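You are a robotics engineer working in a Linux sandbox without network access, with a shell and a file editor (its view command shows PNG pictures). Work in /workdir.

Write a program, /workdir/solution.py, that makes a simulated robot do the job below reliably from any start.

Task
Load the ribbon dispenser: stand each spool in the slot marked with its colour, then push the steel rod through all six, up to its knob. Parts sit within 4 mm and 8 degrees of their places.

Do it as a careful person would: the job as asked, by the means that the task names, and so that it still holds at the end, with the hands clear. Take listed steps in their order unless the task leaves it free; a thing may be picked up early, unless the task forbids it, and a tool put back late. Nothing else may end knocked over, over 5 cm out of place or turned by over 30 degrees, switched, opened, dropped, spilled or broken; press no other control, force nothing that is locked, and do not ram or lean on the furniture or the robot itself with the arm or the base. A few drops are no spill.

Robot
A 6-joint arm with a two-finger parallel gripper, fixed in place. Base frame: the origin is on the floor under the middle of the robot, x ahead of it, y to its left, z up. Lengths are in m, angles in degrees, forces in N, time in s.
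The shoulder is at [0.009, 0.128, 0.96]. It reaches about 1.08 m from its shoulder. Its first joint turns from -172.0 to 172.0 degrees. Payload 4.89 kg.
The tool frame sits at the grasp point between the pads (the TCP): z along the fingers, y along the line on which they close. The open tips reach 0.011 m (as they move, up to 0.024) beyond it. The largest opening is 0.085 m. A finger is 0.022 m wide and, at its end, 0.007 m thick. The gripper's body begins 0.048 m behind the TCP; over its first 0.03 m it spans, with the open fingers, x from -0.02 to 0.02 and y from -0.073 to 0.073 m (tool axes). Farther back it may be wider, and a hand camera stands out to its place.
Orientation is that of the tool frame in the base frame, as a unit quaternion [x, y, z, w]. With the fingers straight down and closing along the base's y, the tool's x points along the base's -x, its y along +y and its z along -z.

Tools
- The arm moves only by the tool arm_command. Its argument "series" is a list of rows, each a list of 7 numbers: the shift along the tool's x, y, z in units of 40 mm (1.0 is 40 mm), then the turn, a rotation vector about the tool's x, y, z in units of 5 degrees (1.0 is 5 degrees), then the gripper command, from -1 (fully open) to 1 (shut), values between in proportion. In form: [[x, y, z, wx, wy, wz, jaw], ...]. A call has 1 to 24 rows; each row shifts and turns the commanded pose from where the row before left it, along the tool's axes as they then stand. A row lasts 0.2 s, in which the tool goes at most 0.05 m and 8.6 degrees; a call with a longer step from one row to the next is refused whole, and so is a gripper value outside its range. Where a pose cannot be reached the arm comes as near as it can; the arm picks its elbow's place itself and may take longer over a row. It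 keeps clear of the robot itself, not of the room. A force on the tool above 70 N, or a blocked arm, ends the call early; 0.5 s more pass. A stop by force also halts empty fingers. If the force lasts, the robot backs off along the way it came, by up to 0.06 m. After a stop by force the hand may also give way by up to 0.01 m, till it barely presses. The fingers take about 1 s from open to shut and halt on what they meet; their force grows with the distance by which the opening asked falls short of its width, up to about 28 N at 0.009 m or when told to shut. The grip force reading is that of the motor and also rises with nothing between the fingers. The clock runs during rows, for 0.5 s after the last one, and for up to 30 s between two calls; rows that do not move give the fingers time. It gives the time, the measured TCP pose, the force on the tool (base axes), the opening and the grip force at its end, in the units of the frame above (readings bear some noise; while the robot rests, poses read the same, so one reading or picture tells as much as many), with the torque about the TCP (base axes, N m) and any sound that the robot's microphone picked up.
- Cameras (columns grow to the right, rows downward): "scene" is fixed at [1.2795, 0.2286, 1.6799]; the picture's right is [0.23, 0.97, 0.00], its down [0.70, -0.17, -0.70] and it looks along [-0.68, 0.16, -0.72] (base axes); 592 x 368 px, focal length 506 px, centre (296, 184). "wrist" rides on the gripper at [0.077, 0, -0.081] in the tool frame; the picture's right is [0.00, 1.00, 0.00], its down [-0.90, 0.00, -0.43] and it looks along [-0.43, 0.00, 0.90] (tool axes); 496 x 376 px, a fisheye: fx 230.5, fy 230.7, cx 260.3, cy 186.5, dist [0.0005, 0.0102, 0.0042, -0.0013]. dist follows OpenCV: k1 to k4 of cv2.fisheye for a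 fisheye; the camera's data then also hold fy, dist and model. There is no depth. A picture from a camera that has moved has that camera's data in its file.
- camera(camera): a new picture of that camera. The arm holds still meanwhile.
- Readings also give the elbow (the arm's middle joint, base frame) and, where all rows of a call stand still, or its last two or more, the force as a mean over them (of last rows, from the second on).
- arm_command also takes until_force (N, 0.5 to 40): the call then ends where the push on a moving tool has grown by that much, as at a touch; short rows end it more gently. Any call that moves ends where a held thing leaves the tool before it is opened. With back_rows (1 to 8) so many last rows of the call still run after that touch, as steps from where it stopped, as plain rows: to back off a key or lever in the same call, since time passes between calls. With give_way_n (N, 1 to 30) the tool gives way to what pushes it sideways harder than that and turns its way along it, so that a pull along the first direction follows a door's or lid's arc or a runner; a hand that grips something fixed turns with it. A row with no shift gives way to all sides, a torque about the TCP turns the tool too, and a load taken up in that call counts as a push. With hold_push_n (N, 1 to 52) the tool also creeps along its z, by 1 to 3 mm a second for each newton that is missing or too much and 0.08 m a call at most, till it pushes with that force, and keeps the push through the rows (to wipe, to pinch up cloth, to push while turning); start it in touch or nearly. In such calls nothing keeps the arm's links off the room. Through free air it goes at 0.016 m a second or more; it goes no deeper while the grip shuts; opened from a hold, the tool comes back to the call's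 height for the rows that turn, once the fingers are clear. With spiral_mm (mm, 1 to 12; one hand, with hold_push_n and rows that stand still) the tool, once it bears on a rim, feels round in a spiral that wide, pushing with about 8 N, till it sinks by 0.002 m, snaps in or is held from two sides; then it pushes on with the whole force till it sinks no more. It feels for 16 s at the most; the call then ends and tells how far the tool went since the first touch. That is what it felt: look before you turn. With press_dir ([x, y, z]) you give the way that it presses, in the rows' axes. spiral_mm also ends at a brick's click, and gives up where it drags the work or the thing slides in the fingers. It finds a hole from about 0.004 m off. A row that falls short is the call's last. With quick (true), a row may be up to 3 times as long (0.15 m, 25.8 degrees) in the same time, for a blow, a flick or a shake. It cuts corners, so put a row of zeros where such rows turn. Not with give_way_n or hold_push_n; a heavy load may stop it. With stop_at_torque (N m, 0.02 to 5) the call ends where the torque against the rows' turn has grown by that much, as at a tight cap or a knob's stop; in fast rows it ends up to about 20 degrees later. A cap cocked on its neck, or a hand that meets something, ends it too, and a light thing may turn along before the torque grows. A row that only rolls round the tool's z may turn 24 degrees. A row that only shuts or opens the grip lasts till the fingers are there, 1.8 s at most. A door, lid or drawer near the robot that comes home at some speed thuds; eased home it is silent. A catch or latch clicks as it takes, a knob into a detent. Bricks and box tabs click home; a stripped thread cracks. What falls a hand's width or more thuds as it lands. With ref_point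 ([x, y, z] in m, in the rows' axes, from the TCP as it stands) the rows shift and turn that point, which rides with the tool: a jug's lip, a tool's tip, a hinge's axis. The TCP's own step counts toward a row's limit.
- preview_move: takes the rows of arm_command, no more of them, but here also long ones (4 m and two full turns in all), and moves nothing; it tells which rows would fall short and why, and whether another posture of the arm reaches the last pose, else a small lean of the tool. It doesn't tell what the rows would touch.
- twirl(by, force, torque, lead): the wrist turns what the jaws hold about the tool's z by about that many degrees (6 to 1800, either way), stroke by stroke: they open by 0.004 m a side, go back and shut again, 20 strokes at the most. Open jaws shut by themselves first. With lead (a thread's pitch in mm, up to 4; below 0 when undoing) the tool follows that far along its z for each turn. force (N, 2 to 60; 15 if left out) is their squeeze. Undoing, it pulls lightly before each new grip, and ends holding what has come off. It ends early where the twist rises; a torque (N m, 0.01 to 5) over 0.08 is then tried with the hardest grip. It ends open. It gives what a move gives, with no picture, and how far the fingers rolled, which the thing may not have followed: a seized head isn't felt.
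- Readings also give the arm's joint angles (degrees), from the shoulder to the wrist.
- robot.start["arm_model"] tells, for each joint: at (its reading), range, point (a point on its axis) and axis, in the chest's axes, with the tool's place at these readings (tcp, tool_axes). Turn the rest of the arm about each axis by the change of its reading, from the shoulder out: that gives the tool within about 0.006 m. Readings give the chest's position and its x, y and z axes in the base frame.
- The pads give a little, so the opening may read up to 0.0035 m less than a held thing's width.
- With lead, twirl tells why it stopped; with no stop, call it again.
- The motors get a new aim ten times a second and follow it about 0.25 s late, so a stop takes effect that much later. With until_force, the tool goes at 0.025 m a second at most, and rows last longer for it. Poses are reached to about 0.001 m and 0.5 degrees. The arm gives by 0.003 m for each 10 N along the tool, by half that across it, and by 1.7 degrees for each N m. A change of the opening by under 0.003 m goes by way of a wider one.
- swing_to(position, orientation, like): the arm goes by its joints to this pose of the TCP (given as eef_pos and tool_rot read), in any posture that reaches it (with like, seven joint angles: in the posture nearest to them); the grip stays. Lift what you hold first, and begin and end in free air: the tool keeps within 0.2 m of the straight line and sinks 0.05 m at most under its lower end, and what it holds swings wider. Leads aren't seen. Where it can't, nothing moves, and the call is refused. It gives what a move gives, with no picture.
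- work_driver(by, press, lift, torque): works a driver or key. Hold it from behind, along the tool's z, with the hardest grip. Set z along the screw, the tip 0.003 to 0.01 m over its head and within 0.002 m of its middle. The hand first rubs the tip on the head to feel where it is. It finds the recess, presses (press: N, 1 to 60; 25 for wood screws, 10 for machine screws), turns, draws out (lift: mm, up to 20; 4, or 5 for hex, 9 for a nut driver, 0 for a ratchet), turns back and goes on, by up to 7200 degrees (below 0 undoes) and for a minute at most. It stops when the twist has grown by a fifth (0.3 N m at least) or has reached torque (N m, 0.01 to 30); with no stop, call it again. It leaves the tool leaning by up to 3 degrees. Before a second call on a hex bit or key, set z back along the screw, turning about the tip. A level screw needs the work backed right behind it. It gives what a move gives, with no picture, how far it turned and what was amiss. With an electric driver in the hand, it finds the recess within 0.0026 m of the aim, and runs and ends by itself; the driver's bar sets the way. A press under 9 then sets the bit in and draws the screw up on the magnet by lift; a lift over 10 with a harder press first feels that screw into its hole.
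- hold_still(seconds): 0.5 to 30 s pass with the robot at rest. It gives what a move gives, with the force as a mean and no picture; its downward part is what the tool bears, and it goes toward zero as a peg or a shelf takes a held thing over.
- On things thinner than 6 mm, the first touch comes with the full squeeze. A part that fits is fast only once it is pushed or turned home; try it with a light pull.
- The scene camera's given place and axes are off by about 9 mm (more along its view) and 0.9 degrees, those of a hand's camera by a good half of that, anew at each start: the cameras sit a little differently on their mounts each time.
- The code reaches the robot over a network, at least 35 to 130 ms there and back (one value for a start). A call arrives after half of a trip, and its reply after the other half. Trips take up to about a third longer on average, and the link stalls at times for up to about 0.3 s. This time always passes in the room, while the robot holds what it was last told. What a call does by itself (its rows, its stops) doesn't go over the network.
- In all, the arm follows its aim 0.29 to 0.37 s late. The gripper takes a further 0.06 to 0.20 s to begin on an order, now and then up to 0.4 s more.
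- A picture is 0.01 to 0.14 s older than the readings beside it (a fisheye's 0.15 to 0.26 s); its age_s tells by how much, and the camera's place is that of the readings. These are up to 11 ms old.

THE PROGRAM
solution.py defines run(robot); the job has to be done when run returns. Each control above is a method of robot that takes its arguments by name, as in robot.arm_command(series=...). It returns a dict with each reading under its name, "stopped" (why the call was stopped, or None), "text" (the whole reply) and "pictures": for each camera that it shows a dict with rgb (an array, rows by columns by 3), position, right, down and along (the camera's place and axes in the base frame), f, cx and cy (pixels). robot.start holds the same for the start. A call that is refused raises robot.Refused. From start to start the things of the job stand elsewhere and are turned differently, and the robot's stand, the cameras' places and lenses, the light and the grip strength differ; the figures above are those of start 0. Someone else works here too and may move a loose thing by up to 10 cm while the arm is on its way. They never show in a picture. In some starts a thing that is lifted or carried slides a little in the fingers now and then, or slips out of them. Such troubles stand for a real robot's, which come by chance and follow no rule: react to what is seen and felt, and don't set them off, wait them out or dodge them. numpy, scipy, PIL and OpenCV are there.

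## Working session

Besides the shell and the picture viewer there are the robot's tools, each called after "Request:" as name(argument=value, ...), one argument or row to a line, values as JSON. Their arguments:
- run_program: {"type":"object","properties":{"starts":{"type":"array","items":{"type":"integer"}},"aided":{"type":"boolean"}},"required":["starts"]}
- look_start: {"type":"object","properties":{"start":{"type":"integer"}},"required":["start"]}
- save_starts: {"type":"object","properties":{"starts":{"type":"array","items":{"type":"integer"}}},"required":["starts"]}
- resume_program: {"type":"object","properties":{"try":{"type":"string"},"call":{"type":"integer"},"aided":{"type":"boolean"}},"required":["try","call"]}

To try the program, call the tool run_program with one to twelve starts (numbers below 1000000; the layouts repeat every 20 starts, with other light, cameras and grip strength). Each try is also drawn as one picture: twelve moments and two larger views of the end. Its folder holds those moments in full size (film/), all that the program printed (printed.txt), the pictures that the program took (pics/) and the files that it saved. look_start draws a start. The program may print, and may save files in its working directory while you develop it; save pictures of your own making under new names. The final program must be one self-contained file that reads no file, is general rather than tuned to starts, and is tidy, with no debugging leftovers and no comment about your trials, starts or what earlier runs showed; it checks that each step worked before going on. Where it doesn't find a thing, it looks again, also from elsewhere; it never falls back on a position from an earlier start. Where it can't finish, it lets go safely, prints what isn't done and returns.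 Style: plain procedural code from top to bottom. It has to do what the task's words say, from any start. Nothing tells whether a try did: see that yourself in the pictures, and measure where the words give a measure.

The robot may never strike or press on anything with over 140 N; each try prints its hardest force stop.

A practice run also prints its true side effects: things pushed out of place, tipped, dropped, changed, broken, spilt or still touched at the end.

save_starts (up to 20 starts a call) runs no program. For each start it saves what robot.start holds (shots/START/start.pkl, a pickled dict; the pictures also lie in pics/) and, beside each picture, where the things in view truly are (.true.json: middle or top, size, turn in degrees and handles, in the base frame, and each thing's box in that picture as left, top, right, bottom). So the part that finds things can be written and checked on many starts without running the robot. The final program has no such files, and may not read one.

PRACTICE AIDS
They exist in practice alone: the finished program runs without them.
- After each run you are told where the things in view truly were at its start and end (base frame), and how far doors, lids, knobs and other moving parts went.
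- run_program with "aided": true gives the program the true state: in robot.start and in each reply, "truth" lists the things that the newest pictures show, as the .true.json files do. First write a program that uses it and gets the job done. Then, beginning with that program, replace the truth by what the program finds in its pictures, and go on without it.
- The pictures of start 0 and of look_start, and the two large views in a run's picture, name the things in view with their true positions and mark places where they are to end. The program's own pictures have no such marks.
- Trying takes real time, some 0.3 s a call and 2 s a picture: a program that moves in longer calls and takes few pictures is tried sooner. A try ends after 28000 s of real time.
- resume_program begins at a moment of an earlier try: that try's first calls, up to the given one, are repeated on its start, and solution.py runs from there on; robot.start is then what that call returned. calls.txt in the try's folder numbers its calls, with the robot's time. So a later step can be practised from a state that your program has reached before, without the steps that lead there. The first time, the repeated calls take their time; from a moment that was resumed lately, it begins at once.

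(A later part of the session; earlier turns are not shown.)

```bash
cd /workdir && grep -n "^def " solution.py; ls dev; cat dev/build.sh
```

```text
75:def turn(axis, degrees):
79:def unit(v):
83:def ramp(value, low, high):
87:def wrap(degrees, middle, period):
91:def heading(pose):
95:def slope(pose):
99:def upright(direction):
105:def point(pose, x, y, z):
109:def shifted(pose, x, y, z):
113:def turned(pose, axis, degrees):
117:def raised(pose, height):
121:def compose(outer, inner):
125:def relative(outer, pose):
129:def nudged(pose, change):
134:def difference(pose, other):
142:def box(tint, centre, half):
146:def cylinder(tint, x, half_length, radius):
150:def placed(solids, pose, tint=None):
154:def slot_x(slot):
158:def dispenser_model(labels=()):
170:def spool_model(colour):
178:def holder_model():
182:def rest_model():
187:def spool_hull():
191:def knob_model():
195:def rod_model():
200:def tip_reach(gap):
205:def hand_model(gap):
214:def cast(origin, rays, solids):
233:def distances(points, solids):
244:def outline(solid, eye, spacing):
269:def balanced(rgb):
281:def tint_maps(rgb):
301:def make_view(picture, reading):
311:def camera_pose(view, mount=None):
315:def project(view, points, mount=None):
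324:def in_frame(view, pixels):
330:def sample(image, pixels):
335:def visible(view, points, others=()):
341:def borders(view, solids, others, offsets, spacing=4):
360:def contrast(view, at_left, at_right, left, right):
372:def rate(views, model, pose, others=(), changes=np.zeros((1, 6)), offsets=(1.5, 3)):
389:def search(views, model, pose, spread, others=()):
400:def match_edges(view, solids, others, reach):
418:def refine(views, model, pose, spread, others=(), reaches=(3, 2, 2)):
435:def fit_mount(views, model, poses):
455:def soundness(views, model, pose, others=()):
468:def support(view, model, pose, others=()):
481:def coverage(views, model, pose, tint, others=()):
499:def level_grid(view, height, cell):
507:def patches(view, tints, height, size, count):
521:def bars(view, height, count):
540:def best_fit(views, model, guesses, spread, others=()):
556:def read_colours(view, pose, y, z):
570:def hand_axes(yaw, pitch=0.0):
575:def tool_pose():
580:def middle_yaw(position):
585:def hand_yaw(pose):
589:def lean_of(hand):
593:def slack(hand):
602:def at_height(position, height):
606:def command(robot, steps, **options):
623:def set_opening(robot, opening):
629:def move(robot, target, speed=0.18, **options):
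647:def rise(robot, height=CARRY_HEIGHT, speed=0.12):
652:def travel(robot, target, speed=0.18):
665:def way_out(hand):
670:def lower(robot, target, force=5, way=UP):
678:def release(robot, opening):
685:def look(robot):
689:def look_at(robot, place, yaw, pitch, distance):
702:def hand_for(pose):
707:def held_pose():
711:def holds(*widths):
717:def grip(robot, hand, thing, opening, width):
732:def seat_pose(colour):
736:def holder_place(x):
740:def stocked_holder(stock):
744:def stand_model(name):
755:def scenery():
760:def overviews(robot, middle):
766:def landmarks(name):
777:def spot_stand(view, name):
789:def find_stand(robot, name, middle):
798:def follow_stand(view, name, others=()):
812:def inspect_stand(robot, name, swing=0):
823:def work_area(robot):
835:def survey(robot):
849:def study_dispenser(robot):
874:def study_holder(robot):
884:def lookalikes(name, view, pose):
897:def hints(name, view):
908:def fit_loose(name, views, guesses, latitude=1.0):
928:def find_loose(robot, name, likely):
947:def bareness(views, points):
955:def choose_hand(options, opening, views):
982:def holds_spool():
986:def held_squarely():
991:def spool_in_slot(view, colour, slot):
1001:def find_in_holder(robot, colour):
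1014:def follow_dispenser(view, spool):
1020:def grasp_spool(robot, spool, views):
1041:def check_spool_in_hand(view, colour):
1052:def carry_spool(robot, colour):
1069:def seat_spool(robot, seat):
1084:def stand_on_table(robot, views=()):
1108:def empty_places():
1115:def load_spool(robot, colour):
1144:def holds_rod():
1148:def rod_on_axis(gap):
1153:def knob_gap(rod):
1160:def find_in_rest(robot):
1171:def rolled_clear(rod, views, opening=ROD_OPENING):
1178:def grasp_rod(robot, rod, views):
1190:def grasp_shaft(robot, rod, views):
1201:def rake_rod(robot, rod, views):
1211:def check_dispenser(robot):
1221:def feel_tip(robot, view):
1239:def try_hole(robot, hand, rod):
1250:def enter_rod(robot):
1267:def push_rod(robot):
1282:def put_rod_back(robot):
1291:def find_in_dispenser(robot):
1302:def thread_rod(robot):
1336:def do_job(robot):
1357:def let_go(robot):
1367:def run(robot):
build.sh
drops.py
drops_s.py
ed.py
events.sh
final_v1.py
final_v2.py
final_v3.py
final_v4.py
fitgeo.py
geo.py
last.sh
lib.py
lint.py
margins.py
mont.py
multi.py
mv.py
probe.py
rec.sh
resume.py
rodlog.sh
sheet.py
show.sh
sound.py
tail.py
#!/bin/bash
# usage: build.sh [final|dev] [extra file]
cd /workdir; cat src/*.py > solution.py
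if [ "$1" != final ]; then cat dev/tail.py $2 >> solution.py; fi
python -m py_compile solution.py && wc -l solution.py
```

```bash
cd /workdir && sed -n 1,260p solution.py
```

```text
"""Load the ribbon dispenser: six spools into their marked slots, then the rod through them.

Things are located by fitting simple solid models to the wrist camera's pictures.
A pose is (origin, axes); the x axis of each thing runs along the rod's direction.
"""
import cv2
import numpy as np
from scipy.optimize import least_squares, linear_sum_assignment
from scipy.spatial.transform import Rotation

UP = np.array([0.0, 0.0, 1.0])
COLOURS = ("red", "gold", "green", "pink", "blue", "white")

# Hue, tolerance of the hue, least and greatest saturation.
TINTS = {
    "red": (357, 16, 0.55, 2.0), "gold": (44.5, 10, 0.45, 2.0), "green": (135, 26, 0.38, 2.0),
    "pink": (342, 20, 0.20, 0.58), "blue": (228, 20, 0.40, 2.0), "wood": (25.5, 11, 0.28, 2.0),
    "table": (186, 30, 0.115, 0.45),
}
TABLE_RGB = np.array([0.845, 1.06, 1.095], np.float32)

# Sizes of the things, in m. The table's height is measured anew along with the camera's mount.
NOMINAL_TABLE_HEIGHT = 0.705
SLOT_PITCH = 0.026
PLATE_X = 0.0895
AXIS_HEIGHT = 0.041
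SPOOL_RADIUS = 0.027
SPOOL_HALF_WIDTH = 0.010
HOLDER_AXIS_HEIGHT = 0.031
ROD_REACH = 0.188
ROD_RADIUS = 0.004
KNOB_REACH = 0.013
KNOB_WIDTH = 0.0195
ROD_IN_REST = (np.array([0.090, 0.0, 0.020]), np.eye(3))

# How far beyond the TCP the things are held, and the TCP's height over the table on its ways.
SPOOL_DEPTH = 0.009
ROD_DEPTH = 0.014
CARRY_HEIGHT = 0.115

# Grips on a spool: the hand's tilt toward its axis, the offset along the axis, and the cost of that grip.
SPOOL_GRIPS = ((0, 0, 0), (20, 0, 2), (-20, 0, 2), (38, 0, 2), (38, -0.005, 2.25), (-38, 0, 2.5), (-38, 0.005, 2.75),
               (65, -0.005, 3), (76, -0.004, 4))

# The openings with which the fingers come to a thing and leave it.
SPOOL_OPENING = 0.069
FACE_OPENING = 0.033
ROD_OPENING = 0.029
SHAFT_OPENING = 0.016

# The least soundness of a fit at which a thing counts as seen.
SOUND = {"dispenser": 0.38, "holder": 0.3, "rest": 0.4, "rod": 0.35}
# The least share of its edges that a loose thing must show.
LEAST_SUPPORT = 0.62
STANDS = ("dispenser", "holder", "rest")

# The arm: upper arm and forearm together, then the offsets of the wrist and the length of the hand.
ARM_LENGTH = 0.817
WRIST_OFFSETS = (0.134, 0.100)
HAND_LENGTH = 0.242

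# The wrist camera's nominal mount in the tool frame.
CAMERA_PLACE = np.array([0.077, 0.0, -0.0815])
CAMERA_AXES = np.array([[0, 1, 0], [-0.9026, 0, -0.4305], [-0.4305, 0, 0.9026]]).T

state = {}


class Unfinished(Exception):
    """The job cannot be carried on."""


# ---------------------------------------------------------------- geometry

def turn(axis, degrees):
    return Rotation.from_euler(axis, degrees, degrees=True).as_matrix()


def unit(v):
    return v / (np.linalg.norm(v, axis=-1, keepdims=True) + 1e-12)


def ramp(value, low, high):
    return np.clip((value - low) / (high - low), 0, 1)


def wrap(degrees, middle, period):
    return (degrees - middle + period / 2) % period - period / 2 + middle


def heading(pose):
    return np.degrees(np.arctan2(pose[1][1, 0], pose[1][0, 0]))


def slope(pose):
    return np.degrees(np.arcsin(np.clip(pose[1][2, 0], -1, 1)))


def upright(direction):
    """The axes with x along this direction and y level."""
    side = unit(np.cross(UP, direction))
    return np.c_[direction, side, np.cross(direction, side)]


def point(pose, x, y, z):
    return pose[0] + pose[1] @ np.array([x, y, z], float)


def shifted(pose, x, y, z):
    return point(pose, x, y, z), pose[1]


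def turned(pose, axis, degrees):
    return pose[0], pose[1] @ turn(axis, degrees)


def raised(pose, height):
    return pose[0] + height * UP, pose[1]


def compose(outer, inner):
    return outer[0] + outer[1] @ inner[0], outer[1] @ inner[1]


def relative(outer, pose):
    return outer[1].T @ (pose[0] - outer[0]), outer[1].T @ pose[1]


def nudged(pose, change):
    """The pose shifted (m) and turned (degrees) along its own axes."""
    return compose(pose, (change[:3], Rotation.from_rotvec(change[3:6], degrees=True).as_matrix()))


def difference(pose, other):
    """The change that nudges the pose onto the other."""
    shift, axes = relative(pose, other)
    return np.r_[shift, Rotation.from_matrix(axes).as_rotvec(degrees=True)]


# ---------------------------------------------------------------- solid models

def box(tint, centre, half):
    return {"round": False, "tint": tint, "pose": (np.array(centre, float), np.eye(3)), "half": np.array(half)}


def cylinder(tint, x, half_length, radius):
    return {**box(tint, (x, 0, 0), (half_length, radius, radius)), "round": True}


def placed(solids, pose, tint=None):
    return [{**s, "pose": compose(pose, s["pose"]), "tint": tint or s["tint"]} for s in solids]


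def slot_x(slot):
    return (slot - 2.5) * SLOT_PITCH


def dispenser_model(labels=()):
    """Origin on the table; the labels lie on the -y side, the entry hole at the +x end."""
    solids = [box("wood", (side * (PLATE_X - 0.0043), 0, 0.028), (0.0043, 0.034, 0.028)) for side in (-1, 1)]
    solids.append(box("wood", (0, 0, 0.0128), (0.081, 0.0339, 0.0128)))
    solids.append(box("white" if labels else "label", (0, -0.0303, 0.0129), (0.0782, 0.0037, 0.0129)))
    for slot, colour in enumerate(labels):
        if colour != "white":
            solids.append(box(colour, (slot_x(slot), -0.0302, 0.0259), (0.0111, 0.0032, 0.0001)))
            solids.append(box(colour, (slot_x(slot), -0.0341, 0.016), (0.0111, 0.0001, 0.006)))
    return solids


def spool_model(colour):
    solids = [cylinder("white", side * 0.0093, 0.0007, SPOOL_RADIUS) for side in (-1, 1)]
    solids += [cylinder(colour, 0, 0.0086, 0.0255), cylinder("bore", 0, 0.01015, 0.007)]
    if colour == "white":
        return solids + [cylinder("white face", side * 0.01, 0.00005, SPOOL_RADIUS) for side in (-1, 1)]
    return solids + [cylinder(colour, 0, 0.01005, 0.0237), cylinder("white", 0, 0.0101, 0.0112)]


def holder_model():
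    return [box("grey", (0, 0, 0.0075), (0.080, 0.034, 0.0075))]


def rest_model():
    posts = [box("wood", (x, y, 0.011), (0.006, 0.0047, 0.011)) for x in (-0.053, 0.053) for y in (-0.0092, 0.0092)]
    return [box("wood", (0, 0, 0.004), (0.060, 0.014, 0.004))] + posts


def spool_hull():
    return [cylinder("hidden", 0, SPOOL_HALF_WIDTH + 0.002, SPOOL_RADIUS + 0.001)]


def knob_model():
    return [cylinder("black", -0.002, 0.010, 0.0098), cylinder("black", 0.009, 0.001, 0.006)]


def rod_model():
    """Origin where the knob is gripped; the tip points along -x."""
    return [cylinder("grey", -0.097, 0.085, ROD_RADIUS), cylinder("grey", -0.185, 0.003, 0.0022)] + knob_model()


def tip_reach(gap):
    """How far the finger tips stand beyond the TCP at this opening."""
    return np.interp(gap, (0, 0.02, 0.04, 0.054, 0.07, 0.085), (0.024, 0.0235, 0.0215, 0.0185, 0.0155, 0.011))


def hand_model(gap):
    tip = tip_reach(gap)
    solids = [box("hidden", (0, 0, -0.063), (0.02, 0.073, 0.015))]
    for side in (-1, 1):
        solids.append(box("hidden", (0, side * (gap / 2 + 0.004), tip - 0.019), (0.012, 0.005, 0.02)))
        solids.append(box("hidden", (0, side * (gap / 2 + 0.015), tip - 0.055), (0.018, 0.022, 0.02)))
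    return solids


def cast(origin, rays, solids):
    """For each ray, the distance to the first solid and that solid's tint."""
    nearest = np.full(len(rays), np.inf)
    index = np.full(len(rays), len(solids))
    for i, solid in enumerate(solids):
        centre, axes = solid["pose"]
        o, d, half = (origin - centre) @ axes, rays @ axes + 1e-12, solid["half"]
        a, b = (-half - o) / d, (half - o) / d
        enter, leave = np.minimum(a, b).max(1), np.maximum(a, b).min(1)
        if solid["round"]:
            square = d[:, 1] ** 2 + d[:, 2] ** 2
            middle = -(d[:, 1:] @ o[1:]) / square
            span = np.sqrt(np.maximum(middle ** 2 - (o[1:] @ o[1:] - half[1] ** 2) / square, 0))
            enter, leave = np.maximum(enter, middle - span), np.minimum(leave, middle + span)
        hit = (enter < leave) & (enter > 0) & (enter < nearest)
        nearest[hit], index[hit] = enter[hit], i
    return nearest, np.array([s["tint"] for s in solids] + ["table"])[index]


def distances(points, solids):
    """For each point, about how far it is from the nearest solid; below 0 inside one."""
    nearest = np.full(len(points), np.inf)
    for solid in solids:
        local = np.abs((points - solid["pose"][0]) @ solid["pose"][1])
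        if solid["round"]:
            local[:, 1] = np.hypot(local[:, 1], local[:, 2])
        nearest = np.minimum(nearest, (local - solid["half"]).max(1))
    return nearest


def outline(solid, eye, spacing):
    """Points and tangents along a solid's edges and its contour as seen from the eye."""
    centre, axes = solid["pose"]
    half = solid["half"]
    points, tangents, lines = [], [], []
    if solid["round"]:
        angle = np.linspace(0, 2 * np.pi, max(8, int(2 * np.pi * half[1] / spacing)), endpoint=False)
        for side in (-1, 1):
            points.append(np.c_[np.full_like(angle, side), np.cos(angle), np.sin(angle)] * half)
            tangents.append(np.c_[0 * angle, -np.sin(angle), np.cos(angle)])
            o = (eye - centre) @ axes
            graze = np.arctan2(o[2], o[1]) + side * np.arccos(min(1, half[1] / (np.hypot(o[1], o[2]) + 1e-9)))
            lines.append((0, np.array([0, np.cos(graze), np.sin(graze)])))
    else:
        lines = [(k, np.roll([0, a, b], k)) for k in range(3) for a in (-1, 1) for b in (-1, 1) if half[k] > 0.001]
    for k, middle in lines:
        count = max(2, int(2 * half[k] / spacing))
```

```bash
cd /workdir && sed -n 565,735p solution.py
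```

```text
    return [COLOURS[i] for i in order], min(votes[slot, i] for slot, i in enumerate(order) if COLOURS[i] != "white")


# ---------------------------------------------------------------- the arm

def hand_axes(yaw, pitch=0.0):
    """Fingers down. The camera sits on the side opposite the yaw; a pitch above 0 leans the tips its way."""
    return turn("z", yaw) @ np.diag([-1.0, 1.0, -1.0]) @ turn("y", pitch)


def tool_pose():
    reading = state["reading"]
    return np.array(reading["eef_pos"]), Rotation.from_quat(reading["tool_rot"]).as_matrix()


def middle_yaw(position):
    """The hand's yaw at this place when the last joint is at the middle of its range."""
    return np.degrees(np.arctan2(position[1], position[0])) - 10


def hand_yaw(pose):
    return wrap(np.degrees(np.arctan2(-pose[1][0, 1], pose[1][1, 1])), middle_yaw(pose[0]), 360)


def lean_of(hand):
    return np.degrees(np.arccos(np.clip(-hand[1][2, 2], -1, 1)))


def slack(hand):
    """How much farther the arm could stretch with the hand at this pose."""
    wrist = point(hand, 0, 0, -HAND_LENGTH) - state["base"]
    bearing = np.arctan2(wrist[1], wrist[0]) - np.arcsin(min(1, WRIST_OFFSETS[0] / np.linalg.norm(wrist[:2])))
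    side = turn("z", np.degrees(bearing))[:, 1]
    forearm_end = wrist - WRIST_OFFSETS[0] * side - WRIST_OFFSETS[1] * unit(np.cross(hand[1][:, 2], side))
    return ARM_LENGTH - np.linalg.norm(forearm_end)


def at_height(position, height):
    return np.array([position[0], position[1], state["table"] + height])


def command(robot, steps, **options):
    """Runs steps (m and degrees) and keeps track of the commanded pose, about which the readings scatter."""
    jaw = float(np.clip(1 - 2 * state["opening"] / 0.085, -1, 1))
    rows = [[*map(float, step[:3] / 0.04), *map(float, step[3:] / 5), jaw] for step in steps]
    state["reading"] = robot.arm_command(series=rows, **options)
    stopped = state["reading"]["stopped"]
    for step in steps:
        state["aim"] = nudged(state["aim"], step)
    miss = difference(state["aim"], tool_pose())
    if stopped or np.linalg.norm(miss[:3]) > 0.004 or np.linalg.norm(miss[3:]) > 2:
        state.update(aim=tool_pose(), moves=1)
    elif np.any(steps):
        state["moves"] = min(state["moves"] + 1, 12)
        state["aim"] = nudged(state["aim"], miss / state["moves"])
    return stopped


def set_opening(robot, opening):
    state["opening"] = opening
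    command(robot, np.zeros((1, 6)))
    return state["reading"]["finger_gap"]


def move(robot, target, speed=0.18, **options):
    """Moves in a straight line and tells whether the move ran to its end."""
    start = state["aim"]
    shift, swing = target[0] - start[0], hand_yaw(target) - hand_yaw(start)
    lean = Rotation.from_matrix((turn("z", swing) @ start[1]).T @ target[1]).as_rotvec(degrees=True)
    count = max(1, np.linalg.norm(shift) / (0.2 * speed), np.hypot(swing, np.linalg.norm(lean)) / 7.5)
    shares = np.ones(int(np.ceil(count))) if options else np.r_[0.4, np.ones(int(count)), 0.5, 0.2, 0.07]
    steps, last = [], start
    for part in np.cumsum(shares) / shares.sum():
        pose = (start[0] + part * shift,
                turn("z", part * swing) @ start[1] @ Rotation.from_rotvec(part * lean, degrees=True).as_matrix())
        steps.append(difference(last, pose))
        last = pose
    steps += [np.zeros(6)] * 2
    stopped = any(command(robot, steps[first:first + 24], **options) for first in range(0, len(steps), 24))
    return not stopped and np.linalg.norm(tool_pose()[0] - target[0]) < 0.01


def rise(robot, height=CARRY_HEIGHT, speed=0.12):
    position, axes = state["aim"]
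    return position[2] > state["table"] + height - 0.003 or move(robot, (at_height(position, height), axes), speed)


def travel(robot, target, speed=0.18):
    """Goes up and then across to this pose, or to the place over it at carrying height."""
    place = at_height(target[0], max(target[0][2] - state["table"], CARRY_HEIGHT))
    if not rise(robot):
        return False
    start = state["aim"]
    # A hand that leans far swings out of the arm's reach, so it is turned while upright.
    if max(lean_of(start), lean_of(target)) > 35:
        for yaw in (hand_yaw(start), hand_yaw(target)):
            move(robot, (min(start[0], place, key=np.linalg.norm), hand_axes(yaw)), speed)
    return move(robot, (place, target[1]), speed)


def way_out(hand):
    """The way up that keeps to the plane between the fingers."""
    return unit(UP - hand[1][2, 1] * hand[1][:, 1])


def lower(robot, target, force=5, way=UP):
    """Comes down this way on a pose, by feel; tells how far short of it the hand ended."""
    drop = max(0.04, state["table"] + CARRY_HEIGHT - target[0][2])
    if travel(robot, (target[0] + drop * way / way[2], target[1]), 0.12):
        move(robot, target, 0.022, until_force=force)
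    return np.linalg.norm(tool_pose()[0] - target[0])


def release(robot, opening):
    """Opens the fingers and draws them off what was between them."""
    set_opening(robot, opening)
    position, axes = shifted(state["aim"], -0.004, 0, 0)
    move(robot, (position + 0.022 * way_out(state["aim"]), axes), 0.04)


def look(robot):
    return make_view(robot.camera(camera="wrist")["pictures"]["wrist"], state["reading"])


def look_at(robot, place, yaw, pitch, distance):
    """A view of a place from this distance, or from as near to there as the arm gets with ease."""
    axes = hand_axes(yaw, pitch)
    position = place - axes @ (CAMERA_PLACE + distance * CAMERA_AXES[:, 2])
    position[2] = max(position[2], state["table"] + CARRY_HEIGHT)
    position[:2] *= max(1, 0.36 / np.linalg.norm(position[:2]))
    while slack((position, axes)) < 0.02:
        position[:2] *= 0.99
    if not (travel(robot, (position, axes)) or travel(robot, (position, axes))) and state["reading"]["stopped"]:
        raise Unfinished("the arm was stopped on its way to a viewpoint")
    return look(robot)


def hand_for(pose):
    """The hand's pose that brings the held thing to this pose."""
    return compose(pose, relative(state["held"], (np.zeros(3), np.eye(3))))


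def held_pose():
    return compose(tool_pose(), state["held"])


def holds(*widths):
    """Whether the fingers were shut on a thing of one of these widths and still have it."""
    return (state["opening"] == 0 and state["width"] in widths
            and abs(state["reading"]["finger_gap"] - state["width"]) < 0.004)


def grip(robot, hand, thing, opening, width):
    """Lowers the hand and shuts it on a thing, which the fingers centre; tells whether they hold it."""
    state.update(opening=opening, width=width)
    if lower(robot, hand, 5, way_out(hand)) < 0.006:
        set_opening(robot, 0)
        offset, axes = relative(tool_pose(), thing)
        state["held"] = offset * (1, 0, 1), axes
    if not holds(width):
        state["failed grips"].append(hand)
        release(robot, opening)
    return holds(width)


# ---------------------------------------------------------------- finding the things

def seat_pose(colour):
    return shifted(state["dispenser"], slot_x(state["labels"].index(colour)), 0, AXIS_HEIGHT)
```

```bash
cd /workdir && sed -n 880,1382p solution.py
```

```text
    state["stock"] = {colour: slot_x(slot) for slot, colour in enumerate(colours)}
    return True


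def lookalikes(name, view, pose):
    """Poses of the rod or a spool at various heights and attitudes that the view would show where it shows this one."""
    ray = unit(pose[0] - camera_pose(view)[0])
    if name == "rod":
        level = unit(pose[1][:, 0] - ray * pose[1][2, 0] / ray[2])
        attitudes = [upright(unit(level + dip * ray)) for dip in (-0.35, 0, 0.45)]
    else:
        attitudes = [turn("z", yaw) @ turn("y", tilt) for tilt, yaws in
                     ((90, [0]), (0, range(0, 180, 30)), (45, range(0, 360, 45))) for yaw in yaws]
    return [(pose[0] + ray * (state["table"] + height - pose[0][2]) / ray[2], axes)
            for height in (0.012, 0.03, 0.05, 0.07) for axes in [pose[1]] + attitudes]


def hints(name, view):
    """Groups of poses that the rod or the spool of a colour may have: one for each likely spot of the view."""
    if name == "rod":
        ends = [shifted(turned(bar, "z", end), 0.085, 0, 0)
                for bar in bars(view, state["table"] + 0.02, 10) for end in (0, 180)]
        knobs = [search([view], knob_model(), end, np.array([0.04, 0.003, 0, 0, 0, 0])) for end in ends]
        return [lookalikes(name, view, knob) for knob, _ in sorted(knobs, key=lambda entry: -entry[1])[:8]]
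    return [lookalikes(name, view, (place, np.eye(3)))
            for place in patches(view, (name,), state["table"] + 0.03, 0.045, 10)]


def fit_loose(name, views, guesses, latitude=1.0):
    """The pose near these guesses at which the rod or a spool fits the views best, and the merit of that fit."""
    if name == "rod":
        model, tint, spread = rod_model(), "black", latitude * np.array([0.008, 0.006, 0.012, 0, 12, 5])
        full_cover, full_rating = 0.2, 0.5
    else:
        model, tint, spread = spool_model(name), name, latitude * np.array([0.011, 0.011, 0.011, 0, 22, 20])
        full_cover, full_rating = 0.45, 0.25
    guesses, others = [guess for guess in guesses if visible(views[0], guess[0][None])[0]], scenery()
    if not guesses:
        return None, 0
    pose, _ = best_fit(views, model, guesses, spread, others)
    pose = refine(views, model, search(views, model, pose, spread / 3, others)[0], spread / 3, others)
    if pose[0][2] < state["table"] + 0.005 - 0.015 * (len(views) == 1):
        return None, 0
    return pose, (min(support(view, model, pose, others) for view in views)
                  * ramp(coverage(views, model, pose, tint, others), 0.45 * full_cover, full_cover)
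                  * ramp(rate(views, model, pose, others)[0], full_rating - 0.2, full_rating))


def find_loose(robot, name, likely):
    """The pose of the rod or of the spool of a colour, however it lies, and the views that show it.

    It is sought at the likely poses and wherever something like it shows, beginning under the hand.
    """
    for view in overviews(robot, tool_pose()[0]):
        leads = [fit_loose(name, [view], [pose], 0.2) for pose in likely]
        leads += [fit_loose(name, [view], guesses) for guesses in hints(name, view)]
        for lead, merit in sorted(leads, key=lambda entry: -entry[1])[:3]:
            if merit < LEAST_SUPPORT / 2:
                break
            views = [look_at(robot, point(lead, -0.05 * (name == "rod"), 0, 0), yaw, 0, 0.22) for yaw in (110, 0)]
            fits = fit_loose(name, views, [lead], 0.2), fit_loose(name, views, [lead] + lookalikes(name, view, lead))
            pose, merit = max(fits, key=lambda entry: entry[1])
            if merit > LEAST_SUPPORT:
                return pose, views + [view]
    raise Unfinished("the rod was not found" if name == "rod" else f"the {name} spool was not found")


def bareness(views, points):
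    """How surely the views show bare table under each of these points, from 0 to 1."""
    ground = points * (1, 1, 0) + state["table"] * UP
    pixels = [project(view, ground) for view in views]
    return np.max([sample(cv2.erode(view["maps"]["table"], np.ones((11, 11))), at[None])[0] * in_frame(view, at)
                   for view, at in zip(views, pixels)], axis=0)


def choose_hand(options, opening, views):
    """Of options (cost, the hand's pose, ...), the cheapest one that leaves the hand room and has not failed."""
    bulk = [box("hidden", (0, 0, -0.15), (0.04, 0.045, 0.07)), box("hidden", (0.07, 0, -0.095), (0.035, 0.025, 0.025))]
    hull = np.vstack([outline(solid, UP, 0.009)[0] for solid in hand_model(opening)]
                     + [outline(solid, UP, 0.025)[0] for solid in bulk])
    solids, best = scenery(), (np.inf, None)
    for option in sorted(options, key=lambda entry: entry[0]):
        cost, hand = option[:2]
        if cost >= best[0]:
            break
        points = hand[0] + hull @ hand[1].T
        heights = points[:, 2] - state["table"]
        room = min(heights.min() + 0.003, distances(np.vstack([points, points + 0.02 * way_out(hand)]), solids).min())
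        cost += 1000 * max(0, 0.002 - room) + 1000 * max(0, 0.012 - slack(raised(hand, 0.07)))
        cost += 0.1 * max(0, abs(hand_yaw(hand) - middle_yaw(hand[0])) - 150)
        cost += sum(3 for failed in state["failed grips"]
                    if np.linalg.norm(difference(failed, hand) / np.repeat((0.02, 25), 3)) < 1)
        unknown = (1 - bareness(views, points)) * (distances(points - heights[:, None] * UP, solids) > 0.012)
        risks = unknown * ramp(heights, 0.075, 0.045) * (np.linalg.norm(points - hand[0], axis=1) > 0.055)
        cost += 5 * risks.max() + 0.02 * risks.sum()
        if cost < best[0]:
            best = cost, option
    return best[1][1:]


# ---------------------------------------------------------------- the spools

def holds_spool():
    return holds(2 * SPOOL_RADIUS, 2 * SPOOL_HALF_WIDTH)


def held_squarely():
    """Whether the spool sits in the hand as it must to go into a slot."""
    return abs(state["held"][1][0, 0]) > np.cos(np.radians(12))


def spool_in_slot(view, colour, slot):
    """The exact pose of the spool of this colour, if the view shows it standing at about this pose."""
    model = spool_model(colour)
    others = [solid for solid in scenery() if np.linalg.norm(solid["pose"][0] - slot[0]) > 0.005]
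    guesses = slot, search([view], model, slot, (0.0015, 0, 0, 0, 0, 0), others)[0]
    fits = [refine([view], model, guess, (0.001, 0.0003, 0, 0, 0, 0), others) for guess in guesses]
    share, spool = max(((support(view, model, fit, others), fit) for fit in fits), key=lambda entry: entry[0])
    return spool if share > 0.45 and coverage([view], model, spool, colour, others) > 0.15 else None


def find_in_holder(robot, colour):
    """The spool's pose and a view of it, if it still stands at its place in the holder."""
    for _ in range(3):
        spool = compose(state["holder"], holder_place(state["stock"][colour]))
        travel(robot, (spool[0], hand_axes(wrap(heading(spool), 20, 180))))
        view = look(robot)
        if follow_stand(view, "holder"):
            break
        view = inspect_stand(robot, "holder")
    spool = spool_in_slot(view, colour, compose(state["holder"], holder_place(state["stock"].pop(colour))))
    return (spool, [view]) if spool else None


def follow_dispenser(view, spool):
    """Updates the dispenser's pose from its own edges, past the loaded spools and one more at this pose."""
    spools = [spool] + [seat_pose(colour) for colour in state["loaded"]]
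    return follow_stand(view, "dispenser", [solid for pose in spools for solid in placed(spool_hull(), pose)])


def grasp_spool(robot, spool, views):
    """Lifts a spool by its rim, or by its faces where the rim lay too tight; tells whether it is in the hand."""
    misses = sum(np.linalg.norm(failed[0] - spool[0]) < 0.02 for failed in state["failed grips"])
    grips, twist, width, opening = SPOOL_GRIPS, 0, 2 * SPOOL_RADIUS, SPOOL_OPENING
    if misses % 2 and abs(slope(spool)) < 40:
        grips, twist, width, opening = SPOOL_GRIPS[:1], 90, 2 * SPOOL_HALF_WIDTH, FACE_OPENING
    options = []
    for end in (0, 180):
        for roll in range(0, 360, 15):
            faced = turned(turned(spool, "z", end), "x", roll)
            for tilt, offset, cost in grips:
                hand = shifted(turned(turned(shifted(faced, offset, 0, 0), "y", tilt), "z", twist), 0, 0, -SPOOL_DEPTH)
                cost += lean_of(hand) / 30 + max(0, -hand[1][:2, 2] @ hand[0][:2]) + abs(hand_yaw(hand) - 20) / 200
                if lean_of(hand) < 57:
                    options.append((cost, hand, faced))
    hand, spool = choose_hand(options, opening, views)
    grip(robot, hand, spool, opening, width)
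    rise(robot, max(CARRY_HEIGHT, hand[0][2] - state["table"] + 0.04), 0.06)
    return holds_spool()


def check_spool_in_hand(view, colour):
    """Updates the held spool's pose in the hand from a view; it may have slid toward the finger tips."""
    model, spool = spool_model(colour), compose(view["tool"], state["held"])
    fits = [refine([view], model, raised(spool, -slide), (0.0007, 0.0003, 0.001, 0, 1.5, 0), reaches=(2, 2))
            for slide in (0, 0.0025, 0.005, 0.0075)]
    ratings = [rate([view], model, fit)[0] - 0.02 * index for index, fit in enumerate(fits)]
    change = difference(spool, fits[int(np.argmax(ratings))])
    slid = np.linalg.norm(change[:3]) > 0.003 or abs(change[4]) > 3
    state["held"] = nudged(state["held"], change if slid else change * (0.6, 0, 0.4, 0, 0, 0))


def carry_spool(robot, colour):
    """Brings the held spool over its slot; gives the pose that it is to take there, or None if it was lost."""
    def seat():
        return seat_pose(colour)[0], hand_axes(wrap(heading(state["dispenser"]), 20, 180))

    for _ in range(3):
        travel(robot, hand_for(seat()), 0.12)
        if not holds_spool():
            return None
        view = look(robot)
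        check_spool_in_hand(view, colour)
        if follow_dispenser(view, compose(view["tool"], state["held"])):
            return seat()
        find_stand(robot, "dispenser", state["dispenser"][0])
    raise Unfinished("the dispenser could not be made out")


def seat_spool(robot, seat):
    """Lowers the held spool into its slot and lets go once it is down; tells whether it did."""
    for shift in (0, 0.0025, -0.0025, 0.005, -0.005):
        hand = hand_for(shifted(seat, shift, 0, 0))
        if move(robot, raised(hand, 0.021), 0.022, until_force=6):
            move(robot, hand, 0.012, until_force=9, give_way_n=2)
        if not holds_spool():
            break
        if tool_pose()[0][2] < hand[0][2] + 0.005:
            set_opening(robot, SPOOL_OPENING)
            return rise(robot)
        move(robot, raised(state["aim"], 0.008), 0.03)
    return False


def stand_on_table(robot, views=()):
    """Stands the held spool on a bare part of the table, to be taken anew; from a slight tilt it rights itself."""
    here = tool_pose()[0]
    views = views or [look_at(robot, at_height(here, 0), yaw, 0, 0.3) for yaw in (90, 0)]
    if not holds_spool():
        return
    tilt = np.clip(slope(state["held"]) / 4, -11, 11)
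    ring = np.array([turn("z", angle)[:, 0] * radius for angle in range(0, 360, 20) for radius in (0.02, 0.045, 0.07)])
    options = []
    for dx in np.arange(-0.3, 0.31, 0.03):
        for dy in np.arange(-0.3, 0.31, 0.03):
            place = at_height(here + (dx, dy, 0), SPOOL_RADIUS)
            cost = 20 * (1 - bareness(views, place + ring).mean()) + 3 * np.hypot(dx, dy)
            if np.linalg.norm(place[:2]) > 0.42 and slack((place, hand_axes(0))) > 0.025:
                options += [(cost, hand_for((place, hand_axes(yaw, -tilt)))) for yaw in range(0, 360, 30)]
    for _ in range(4):
        hand = choose_hand(options, SPOOL_OPENING, views)[0]
        if lower(robot, raised(hand, -0.003), 3) < 0.01 or not holds_spool():
            break
        options = [(cost + 10 * (np.linalg.norm(other[0] - hand[0]) < 0.05), other) for cost, other in options]
    set_opening(robot, SPOOL_OPENING)
    rise(robot, speed=0.06)


def empty_places():
    """The poses of spools in the empty slots of the holder and of the dispenser."""
    return ([compose(state["holder"], holder_place(x)) for x in map(slot_x, range(6))
             if x not in state["stock"].values()]
            + [seat_pose(colour) for colour in COLOURS if colour not in state["loaded"]])


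def load_spool(robot, colour):
    for _ in range(10):
        state["opening"] = SPOOL_OPENING
        found = find_in_holder(robot, colour) if colour in state["stock"] else None
        spool, views = found or find_loose(robot, colour, empty_places())
        offset, axes = relative(seat_pose(colour), spool)
        if np.linalg.norm(offset) < 0.004 and abs(axes[0, 0]) > np.cos(np.radians(8)):
            break
        if not grasp_spool(robot, spool, views):
            continue
        if not held_squarely():
            stand_on_table(robot, views)
            continue
        seat = carry_spool(robot, colour)
        if seat and held_squarely() and seat_spool(robot, seat):
            view = look(robot)
            if not follow_dispenser(view, seat_pose(colour)):
                view = inspect_stand(robot, "dispenser")
            if spool_in_slot(view, colour, seat_pose(colour)):
                break
        elif holds_spool():
            stand_on_table(robot)
    else:
        raise Unfinished(f"the {colour} spool could not be put into its slot")
    state["loaded"].append(colour)


# ---------------------------------------------------------------- the rod

def holds_rod():
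    return holds(KNOB_WIDTH)


def rod_on_axis(gap):
    """The rod's pose on the dispenser's axis, with this gap between its knob and the end plate."""
    return shifted(state["dispenser"], PLATE_X + KNOB_REACH + gap, 0, AXIS_HEIGHT)


def knob_gap(rod):
    """The gap between knob and end plate if the rod is in the entry hole, else None."""
    hole = relative(rod, rod_on_axis(-KNOB_REACH))[0]
    inside = np.hypot(hole[1], hole[2]) < 0.007 and -ROD_REACH < hole[0] < 0
    return -hole[0] - KNOB_REACH if inside else None


def find_in_rest(robot):
    """The rod's pose and two views of it, if it still lies in its rest."""
    views = [inspect_stand(robot, "rest", 90)]
    state["rod at rest"] = False
    model, rod = rod_model(), compose(state["rest"], ROD_IN_REST)
    views.append(look_at(robot, point(rod, -0.06, 0, 0), heading(rod), 15, 0.2))
    rod, _ = search(views, model, rod, (0.006, 0.001, 0, 0, 0, 0.5), scenery())
    rod = refine(views, model, rod, (0.003, 0.001, 0, 0, 0, 0.5), scenery())
    return (rod, views) if soundness(views[1:], model, rod, scenery()) > SOUND["rod"] else None


def rolled_clear(rod, views, opening=ROD_OPENING):
    """The hand's pose for the rod at this pose, rolled about it for room and reach, and the rod's."""
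    rod = rod[0], upright(rod[1][:, 0])
    rods = [(abs(roll) / 30, turned(rod, "x", roll)) for roll in range(-40, 41, 10)]
    return choose_hand([(cost, hand_for(rolled), rolled) for cost, rolled in rods], opening, views)


def grasp_rod(robot, rod, views):
    """Takes the rod by its knob, leaning toward its tip if the arm needs that to reach the start of the push."""
    start = rod_on_axis(ROD_REACH) if knob_gap(rod) is None else rod
    for lean in (0, 12, 24):
        slant = np.radians(abs(lean + slope(rod)))
        overhang = (rod[0][2] - state["table"] - 0.0015 - 0.011 * np.sin(slant)) / np.cos(slant)
        state["held"] = max(ROD_DEPTH, tip_reach(0.02) - overhang) * UP, turn("y", lean) @ hand_axes(0)
        if max(slack(hand_for(turned(start, "x", roll))) for roll in (-20, 20)) > 0.035:
            break
    return grip(robot, *rolled_clear(rod, views), ROD_OPENING, KNOB_WIDTH)


def grasp_shaft(robot, rod, views):
    """Takes a rod whose knob lies too tight by the freest part of its shaft; tells whether it is in the hand."""
    rod, options = (rod[0], upright(rod[1][:, 0])), []
    for x in np.linspace(-0.115, -0.055, 5):
        overhang = min(0.009, point(rod, x, 0, 0)[2] - state["table"] - 0.001)
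        beside = np.array([point(rod, x + dx, dy, 0) for dx in (-0.01, 0.01) for dy in (-0.018, 0.018)])
        hand = compose(rod, (np.array([x, 0, tip_reach(2 * ROD_RADIUS) - overhang]), hand_axes(0)))
        options.append((2 * (1 - bareness(views, beside).mean()) + 30 * abs(x + 0.085), hand))
    return grip(robot, choose_hand(options, SHAFT_OPENING, views)[0], rod, SHAFT_OPENING, 2 * ROD_RADIUS)


def rake_rod(robot, rod, views):
    """Draws a rod that lies too tight for any grip out along its axis, with the shut fingers behind its knob."""
    rise(robot)
    state.update(opening=0, held=(np.array([-0.028, 0, tip_reach(0) + 0.001]), hand_axes(0)))
    if lower(robot, rolled_clear(rod, views, 0)[0], 3) < 0.008:
        move(robot, raised(state["aim"], 0.001), 0.01)
        position, axes = state["aim"]
        move(robot, (position + 0.04 * turn("z", heading(rod))[:, 0], axes), 0.02, until_force=5)


def check_dispenser(robot):
    """Looks past the held rod where the dispenser is; gives the view."""
    for _ in range(3):
        view = look_at(robot, point(state["dispenser"], 0.14, 0, 0.03), heading(state["dispenser"]), 15, 0.18)
        if follow_stand(view, "dispenser", placed(rod_model(), held_pose(), "hidden")) or not holds_rod():
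            return view
        find_stand(robot, "dispenser", state["dispenser"][0])
    raise Unfinished("the dispenser could not be made out")


def feel_tip(robot, view):
    """Learns how far the held rod has sagged by laying its tip, which is out of sight, on the first spool."""
    on_spool = raised(rod_on_axis(slot_x(5) + ROD_REACH - PLATE_X - KNOB_REACH), SPOOL_RADIUS + ROD_RADIUS)
    for height in (0.05, 0.015, 0.015):
        hand, rod = rolled_clear(on_spool, [view])
        if not (move(robot, raised(hand, height), 0.1) and holds_rod()):
            return False
        move(robot, raised(hand, -0.015), 0.015, until_force=0.5)
        if not holds_rod():
            return False
        drop = (held_pose()[0] - rod[0])[2] / rod[1][2, 2]
        state["held"] = turned(state["held"], "y", -np.degrees(drop / (ROD_REACH - SPOOL_HALF_WIDTH)))
        move(robot, raised(state["aim"], 0.01), 0.05)
        if abs(drop) < 0.01:
            return True
    return False


def try_hole(robot, hand, rod):
    """Brings the tip before the entry hole and on into it; it is in if the hole then keeps it from rising."""
    if not (move(robot, raised(hand, 0.04), 0.06) and move(robot, hand, 0.022, until_force=3)):
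        return False
    if move(robot, hand_for(shifted(rod, -0.022, 0, 0)), 0.008, until_force=3):
        if not move(robot, hand_for(shifted(rod, -0.022, 0, 0.01)), 0.008, until_force=0.5):
            return holds_rod()
    move(robot, hand, 0.03)
    return False


def enter_rod(robot):
    """Carries the held rod to the dispenser and feels its tip into the entry hole; tells whether it is in."""
    outside = ROD_REACH - KNOB_REACH + 0.008
    for pitch, yaw in ((0, 0), (0, 0), (1, 0), (-1, 0), (0, 1), (0, -1)):
        rise(robot, speed=0.06)
        view = check_dispenser(robot) if holds_rod() else None
        if holds_rod() and feel_tip(robot, view):
            held = state["held"]
            state["held"] = turned(turned(held, "y", pitch), "z", yaw)
            hand, rod = rolled_clear(rod_on_axis(outside), [view])
            if try_hole(robot, hand, rod):
                state["held"] = relative(hand, rod_on_axis(outside))
                return True
            state["held"] = held
    return False


def push_rod(robot):
    """Pushes the entered rod on and lets go of it, or draws it out again if it sticks early."""
    gap = relative(rod_on_axis(0), held_pose())[0][0]
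    last_gap = -0.002 if abs(slope(state["held"])) < 9 else 0.014
    move(robot, hand_for(rod_on_axis(gap)), 0.02, until_force=8)
    for _ in range(3):
        if holds_rod():
            move(robot, hand_for(rod_on_axis(last_gap)), 0.02, until_force=7)
        gap = relative(rod_on_axis(0), held_pose())[0][0]
        if gap < 0.03 or not holds_rod():
            return release(robot, ROD_OPENING)
        move(robot, hand_for(rod_on_axis(gap + 0.008)), 0.03)
    move(robot, hand_for(rod_on_axis(ROD_REACH)), 0.04)


def put_rod_back(robot):
    travel(robot, hand_for(compose(state["rest"], ROD_IN_REST)), 0.12)
    if holds(KNOB_WIDTH, 2 * ROD_RADIUS):
        view = look(robot)
        follow_stand(view, "rest", placed(rod_model(), compose(view["tool"], state["held"]), "hidden"))
        lower(robot, rolled_clear(compose(state["rest"], ROD_IN_REST), [view])[0])
    release(robot, ROD_OPENING)


def find_in_dispenser(robot):
    """The rod's pose and a view of it, if it is in the dispenser about where the hand left it."""
    gap = relative(rod_on_axis(0), held_pose())[0][0]
    view = look_at(robot, rod_on_axis(-0.008)[0], wrap(heading(state["dispenser"]), 20, 180) + 90, 15, 0.19)
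    if not follow_stand(view, "dispenser"):
        view = inspect_stand(robot, "dispenser", 90)
    rod, _ = search([view], rod_model(), rod_on_axis(gap), (0.01, 0.001, 0, 0, 0, 0), scenery())
    rod = refine([view], rod_model(), rod, (0.003, 0.001, 0, 0, 0, 0), scenery())
    return (rod, [view]) if soundness([view], rod_model(), rod, scenery()) > SOUND["rod"] else None


def thread_rod(robot):
    """Takes the rod and pushes it in, with a new grip whenever need be, until its knob is seen at the end plate."""
    state["opening"] = 0.085
    found, misses, setbacks = find_in_rest(robot), 0, 0
    for _ in range(20):
        rod, views = found or find_loose(robot, "rod", [compose(state["rest"], ROD_IN_REST), rod_on_axis(0)])
        gap, entered = knob_gap(rod), False
        if gap is not None and gap < 0.002:
            return
        if gap is None and misses > 1:
            if grasp_shaft(robot, rod, views):
                put_rod_back(robot)
            else:
                rake_rod(robot, rod, views)
            misses = 1
        elif grasp_rod(robot, rod, views):
            entered, misses = gap is not None or enter_rod(robot), 0
        else:
            misses += 1
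        if entered:
            push_rod(robot)
        if holds_rod():
            put_rod_back(robot)
            entered, setbacks = False, setbacks + 1
        if setbacks > 3:
            break
        rise(robot)
        state["opening"] = 0.085
        found = find_in_dispenser(robot) if entered else None
    raise Unfinished("the rod could not be pushed home")


# ---------------------------------------------------------------- the job

def do_job(robot):
    survey(robot)
    for name, study in (("dispenser", study_dispenser), ("holder", study_holder)):
        for _ in range(4):
            if study(robot):
                break
            find_stand(robot, name, state[name][0])
        else:
            raise Unfinished(f"the colours on the {name} could not be read")
    for _ in range(3):
        # White goes first: it is hard to see in the grey holder once its neighbours are gone.
        for colour in sorted(state["labels"], key=lambda label: label != "white"):
            if colour not in state["loaded"]:
                load_spool(robot, colour)
        view = inspect_stand(robot, "dispenser", 90)
        state["loaded"] = [colour for colour in COLOURS if spool_in_slot(view, colour, seat_pose(colour))]
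        if len(state["loaded"]) == len(COLOURS):
            return thread_rod(robot)
    raise Unfinished("the spools do not stay in their slots")


def let_go(robot):
    """Puts down whatever is in the hand and takes the hand clear."""
    if holds_spool():
        stand_on_table(robot)
    elif holds_rod() and knob_gap(held_pose()) is None:
        put_rod_back(robot)
    set_opening(robot, min(0.085, state["reading"]["finger_gap"] + 0.01))
    rise(robot, 0.2)


def run(robot):
    state.clear()
    state.update({"reading": robot.start, "opening": 0.085, "mount": np.zeros(6), "table": NOMINAL_TABLE_HEIGHT,
                  "doubt": 0.012, "labels": (), "loaded": [], "failed grips": [], "rod at rest": True})
    state.update(aim=tool_pose(), moves=12, width=None,
                 base=np.add(robot.start["chest position"], robot.start["arm_model"]["point"][0]))
    try:
        do_job(robot)
        print("Done: six spools stand in their slots and the rod is in up to its knob.")
    except (Unfinished, robot.Refused) as reason:
        left = [f"{colour} spool" for colour in COLOURS if colour not in state["loaded"]] + ["rod"]
        print(f"Not done ({reason}). Not in place: {', '.join(left)}.")
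    try:
        let_go(robot)
    except (Unfinished, robot.Refused) as reason:
        print(f"The hand could not be taken clear ({reason}).")
```

```bash
cd /workdir && ls src; cat dev/tail.py; echo ------; cat dev/resume.py; echo ------; cat dev/drops_s.py
```

```text
1_head.py
2_vision.py
3_motion.py
4_find.py
5_spools.py
6_rod.py
7_run.py


import pickle as _pk, time as _time, traceback as _tb, sys as _sys
_run=run
def run(robot):
    out=open('out.txt','w'); log=[]; T={}
    np.set_printoptions(precision=1,suppress=True,linewidth=250)
    def P(*a): print(*a,file=out,flush=True)
    def fmt(x):
        if isinstance(x,tuple) and len(x)==2 and getattr(x[1],'shape',0)==(3,3): return f"<{x[0]*1000} {heading(x):.1f} {slope(x):.1f}>"
        if isinstance(x,(tuple,list)): return '('+', '.join(fmt(y) for y in x[:8])+')'
        if isinstance(x,dict): return '{}'
        if isinstance(x,(float,np.floating)): return f'{x:.3f}'
        return str(x)[:60]
    def caller():
        f=_sys._getframe(2);n=[]
        while f and f.f_code.co_name!='run':
            if f.f_code.co_name not in('w','<genexpr>','command','<listcomp>'): n.append(f.f_code.co_name)
            f=f.f_back
        return '<'.join(n[:3])
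    def wrapf(name):
        f=globals()[name]
        def w(*a,**k):
            t=_time.process_time();r=f(*a,**k)
            P(f"  {name}({','.join(x for x in a if isinstance(x,str))}) [{caller()}] -> {fmt(r)} {_time.process_time()-t:.1f}s", fmt(state[a[1]]) if name=='follow_stand' else fmt(state['held']) if name in('check_spool_in_hand','grip','feel_tip') else '');return r
        globals()[name]=w
    for n in _TRACE:
        if n in globals(): wrapf(n)
    class R:
        Refused=robot.Refused; start=robot.start
        def __getattr__(s,n): return getattr(robot,n)
        def arm_command(s,**k):
            c=caller()
            r=_hook(robot,c,k,P) or robot.arm_command(**k)
            tg=None;f=_sys._getframe(1)
            while f and tg is None:
                if f.f_code.co_name=='move': tg=f.f_locals['target']
                f=f.f_back
            snd=[l for l in r['text'].split('\n') if 'sound' in l or 'heard' in l]
            P(f"t{r['t']} {c} n{len(k['series'])} {np.array(r['eef_pos'])*1000} err{(np.array(r['eef_pos'])-tg[0])*1000 if tg else ''} F{r.get('mean force') or r['ft_force']} gap{r['finger_gap']*1000:.1f}",'STOP '+r['stopped'][:70] if r['stopped'] else '',*snd)
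            return r
        def camera(s,**k):
            r=robot.camera(**k);c=caller()
            log.append((state['reading'],r,c,{k:(v.copy() if hasattr(v,'copy') else v) for k,v in state.items() if k not in('reading','before')}))
            P(f'PIC {len(log)-1} {c}')
            for t in r.get('truth',[]):
                n=t['name']
                if any(q in n for q in('spool','rod','ribbon disp')):
                    if n not in T or np.abs(np.subtract(T[n]['centre'],t['centre'])).max()>.0011 or T[n]['tilt']!=t['tilt']:
                        P('     TRUE',n,t['centre'],t['yaw'],t['tilt'],'tool',relative(tool_pose(),(np.array(t['centre']),np.eye(3)))[0]*1000);T[n]=t
            return r
    try: _run(R())
    except Exception: P(_tb.format_exc()); print('CRASH')
    finally: _pk.dump(log,open('log.pkl','wb'))
_TRACE='soundness follow_stand spot_stand read_colours fit_mount check_spool_in_hand spool_in_slot seat_spool grasp_spool find_loose find_in_rest find_in_dispenser knob_gap stand_on_table grasp_rod feel_tip try_hole enter_rod push_rod put_rod_back load_spool choose_hand rake_rod grasp_shaft grip'.split()
def _hook(robot,c,k,P): return None
------
# usage: resume.py run_dir pic_index out_file -> writes state restore code; prints the arm call to resume from
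import sys,pickle,base64,re
d,i,o=sys.argv[1],int(sys.argv[2]),sys.argv[3]
L=pickle.load(open(d+'/log.pkl','rb'));st=L[i][3]
cams=[l for l in open(d+'/calls.txt') if 'camera' in l]
print('resume at call',int(re.match(r'\s*(\d+)',cams[i]).group(1))-1, L[i][2])
open(o,'w').write(f'''
import base64 as _b64
def _restore(robot):
    state.clear();state.update(_pk.loads(_b64.b64decode({base64.b64encode(pickle.dumps(st))!r})));state["reading"]=robot.start
''')
------

_D={}
def _hook(robot,c,k,P):
    if 'rng' not in _D:
        _D['rng']=np.random.default_rng(int(robot.start['pictures']['scene']['rgb'].sum())%100000);_D['n']={'s':0,'r':0}
    rng=_D['rng']
    kind='s' if holds_spool() else None
    S=k['series']
    if not kind or len(k)>1 or len(S)<6: return None
    if 'rise' in c or _D['n'][kind]>=2 or rng.random()>0.5 or 'lower' in c or 'look_at' in c or 'stand_on' in c: return None
    _D['n'][kind]+=1
    i=int(rng.integers(2,len(S)-2));jaw=1-2*(state['reading']['finger_gap']+0.007)/0.085
    P('FAKE DROP STOP',kind,c,i,len(S))
    robot.arm_command(series=S[:i]+[r[:6]+[jaw] for r in S[i:i+2]])
    r=robot.arm_command(series=[[0]*6+[1]])
    r=dict(r);r['stopped']='stopped in row 1: the held thing left the tool';return r
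```

```bash
cd /workdir && dev/build.sh dev
```

```text
1438 solution.py
```

Request:
run_program(
  starts=[613],
  aided=true,
)

```text
start 613: the program ran to its end; ended at 1089 s after 405 calls; force stops 0; side effects: none; picture: runs/055_start613/film.png
truly, at the start (base frame, m): ribbon dispenser middle [0.402, 0.482, 0.733], turned 28.0 degrees; red spool middle [0.689, 0.449, 0.736], turned -91.0 degrees; gold spool middle [0.741, 0.448, 0.736], turned -91.0 degrees; green spool middle [0.611, 0.45, 0.736], turned -91.0 degrees; pink spool middle [0.715, 0.449, 0.736], turned -91.0 degrees; blue spool middle [0.637, 0.449, 0.736], turned -91.0 degrees; white spool middle [0.663, 0.449, 0.736], turned -91.0 degrees; steel rod middle [0.384, 0.359, 0.725], turned -98.0 degrees
truly, at the end (base frame, m): ribbon dispenser middle [0.472, 0.447, 0.733], turned 29.0 degrees; red spool middle [0.416, 0.416, 0.746], turned -61.0 degrees; gold spool middle [0.439, 0.429, 0.746], turned -61.0 degrees; green spool middle [0.461, 0.441, 0.746], turned -61.0 degrees; pink spool middle [0.483, 0.453, 0.746], turned -61.0 degrees; blue spool middle [0.506, 0.466, 0.746], turned -61.0 degrees; white spool middle [0.529, 0.479, 0.746], turned -60.0 degrees; steel rod middle [0.383, 0.354, 0.725], turned 84.0 degrees; rod rest middle [0.383, 0.354, 0.716], turned -6.0 degrees; spool holder middle [0.676, 0.449, 0.714], turned -1.0 degrees; tally counter count key middle [0.394, 0.642, 0.755], slid to -0.0 (shut 0.0, open 0.005); kitchen scale tare button middle [0.64, 0.594, 0.724], slid to -0.0 (shut 0.0, open 0.002); tally counter middle [0.38, 0.63, 0.728], turned 180.0 degrees; tally counter clear key middle [0.36, 0.642, 0.755], slid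 to -0.0 (shut 0.0, open 0.005); kitchen scale middle [0.585, 0.68, 0.714], turned 0.0 degrees
truly, parts that move: kitchen scale tare button slides from 0 (shut) to 2 (open) mm: -0 at the start, -0 to -0 on the way, -0 at the end; tally counter count key slides from 0 (shut) to 5 (open) mm: -0 at the start, -0 to -0 on the way, -0 at the end; tally counter clear key slides from 0 (shut) to 5 (open) mm: -0 at the start, -0 to -0 on the way, -0 at the end
Not done (the rod could not be pushed home). Not in place: rod.
```

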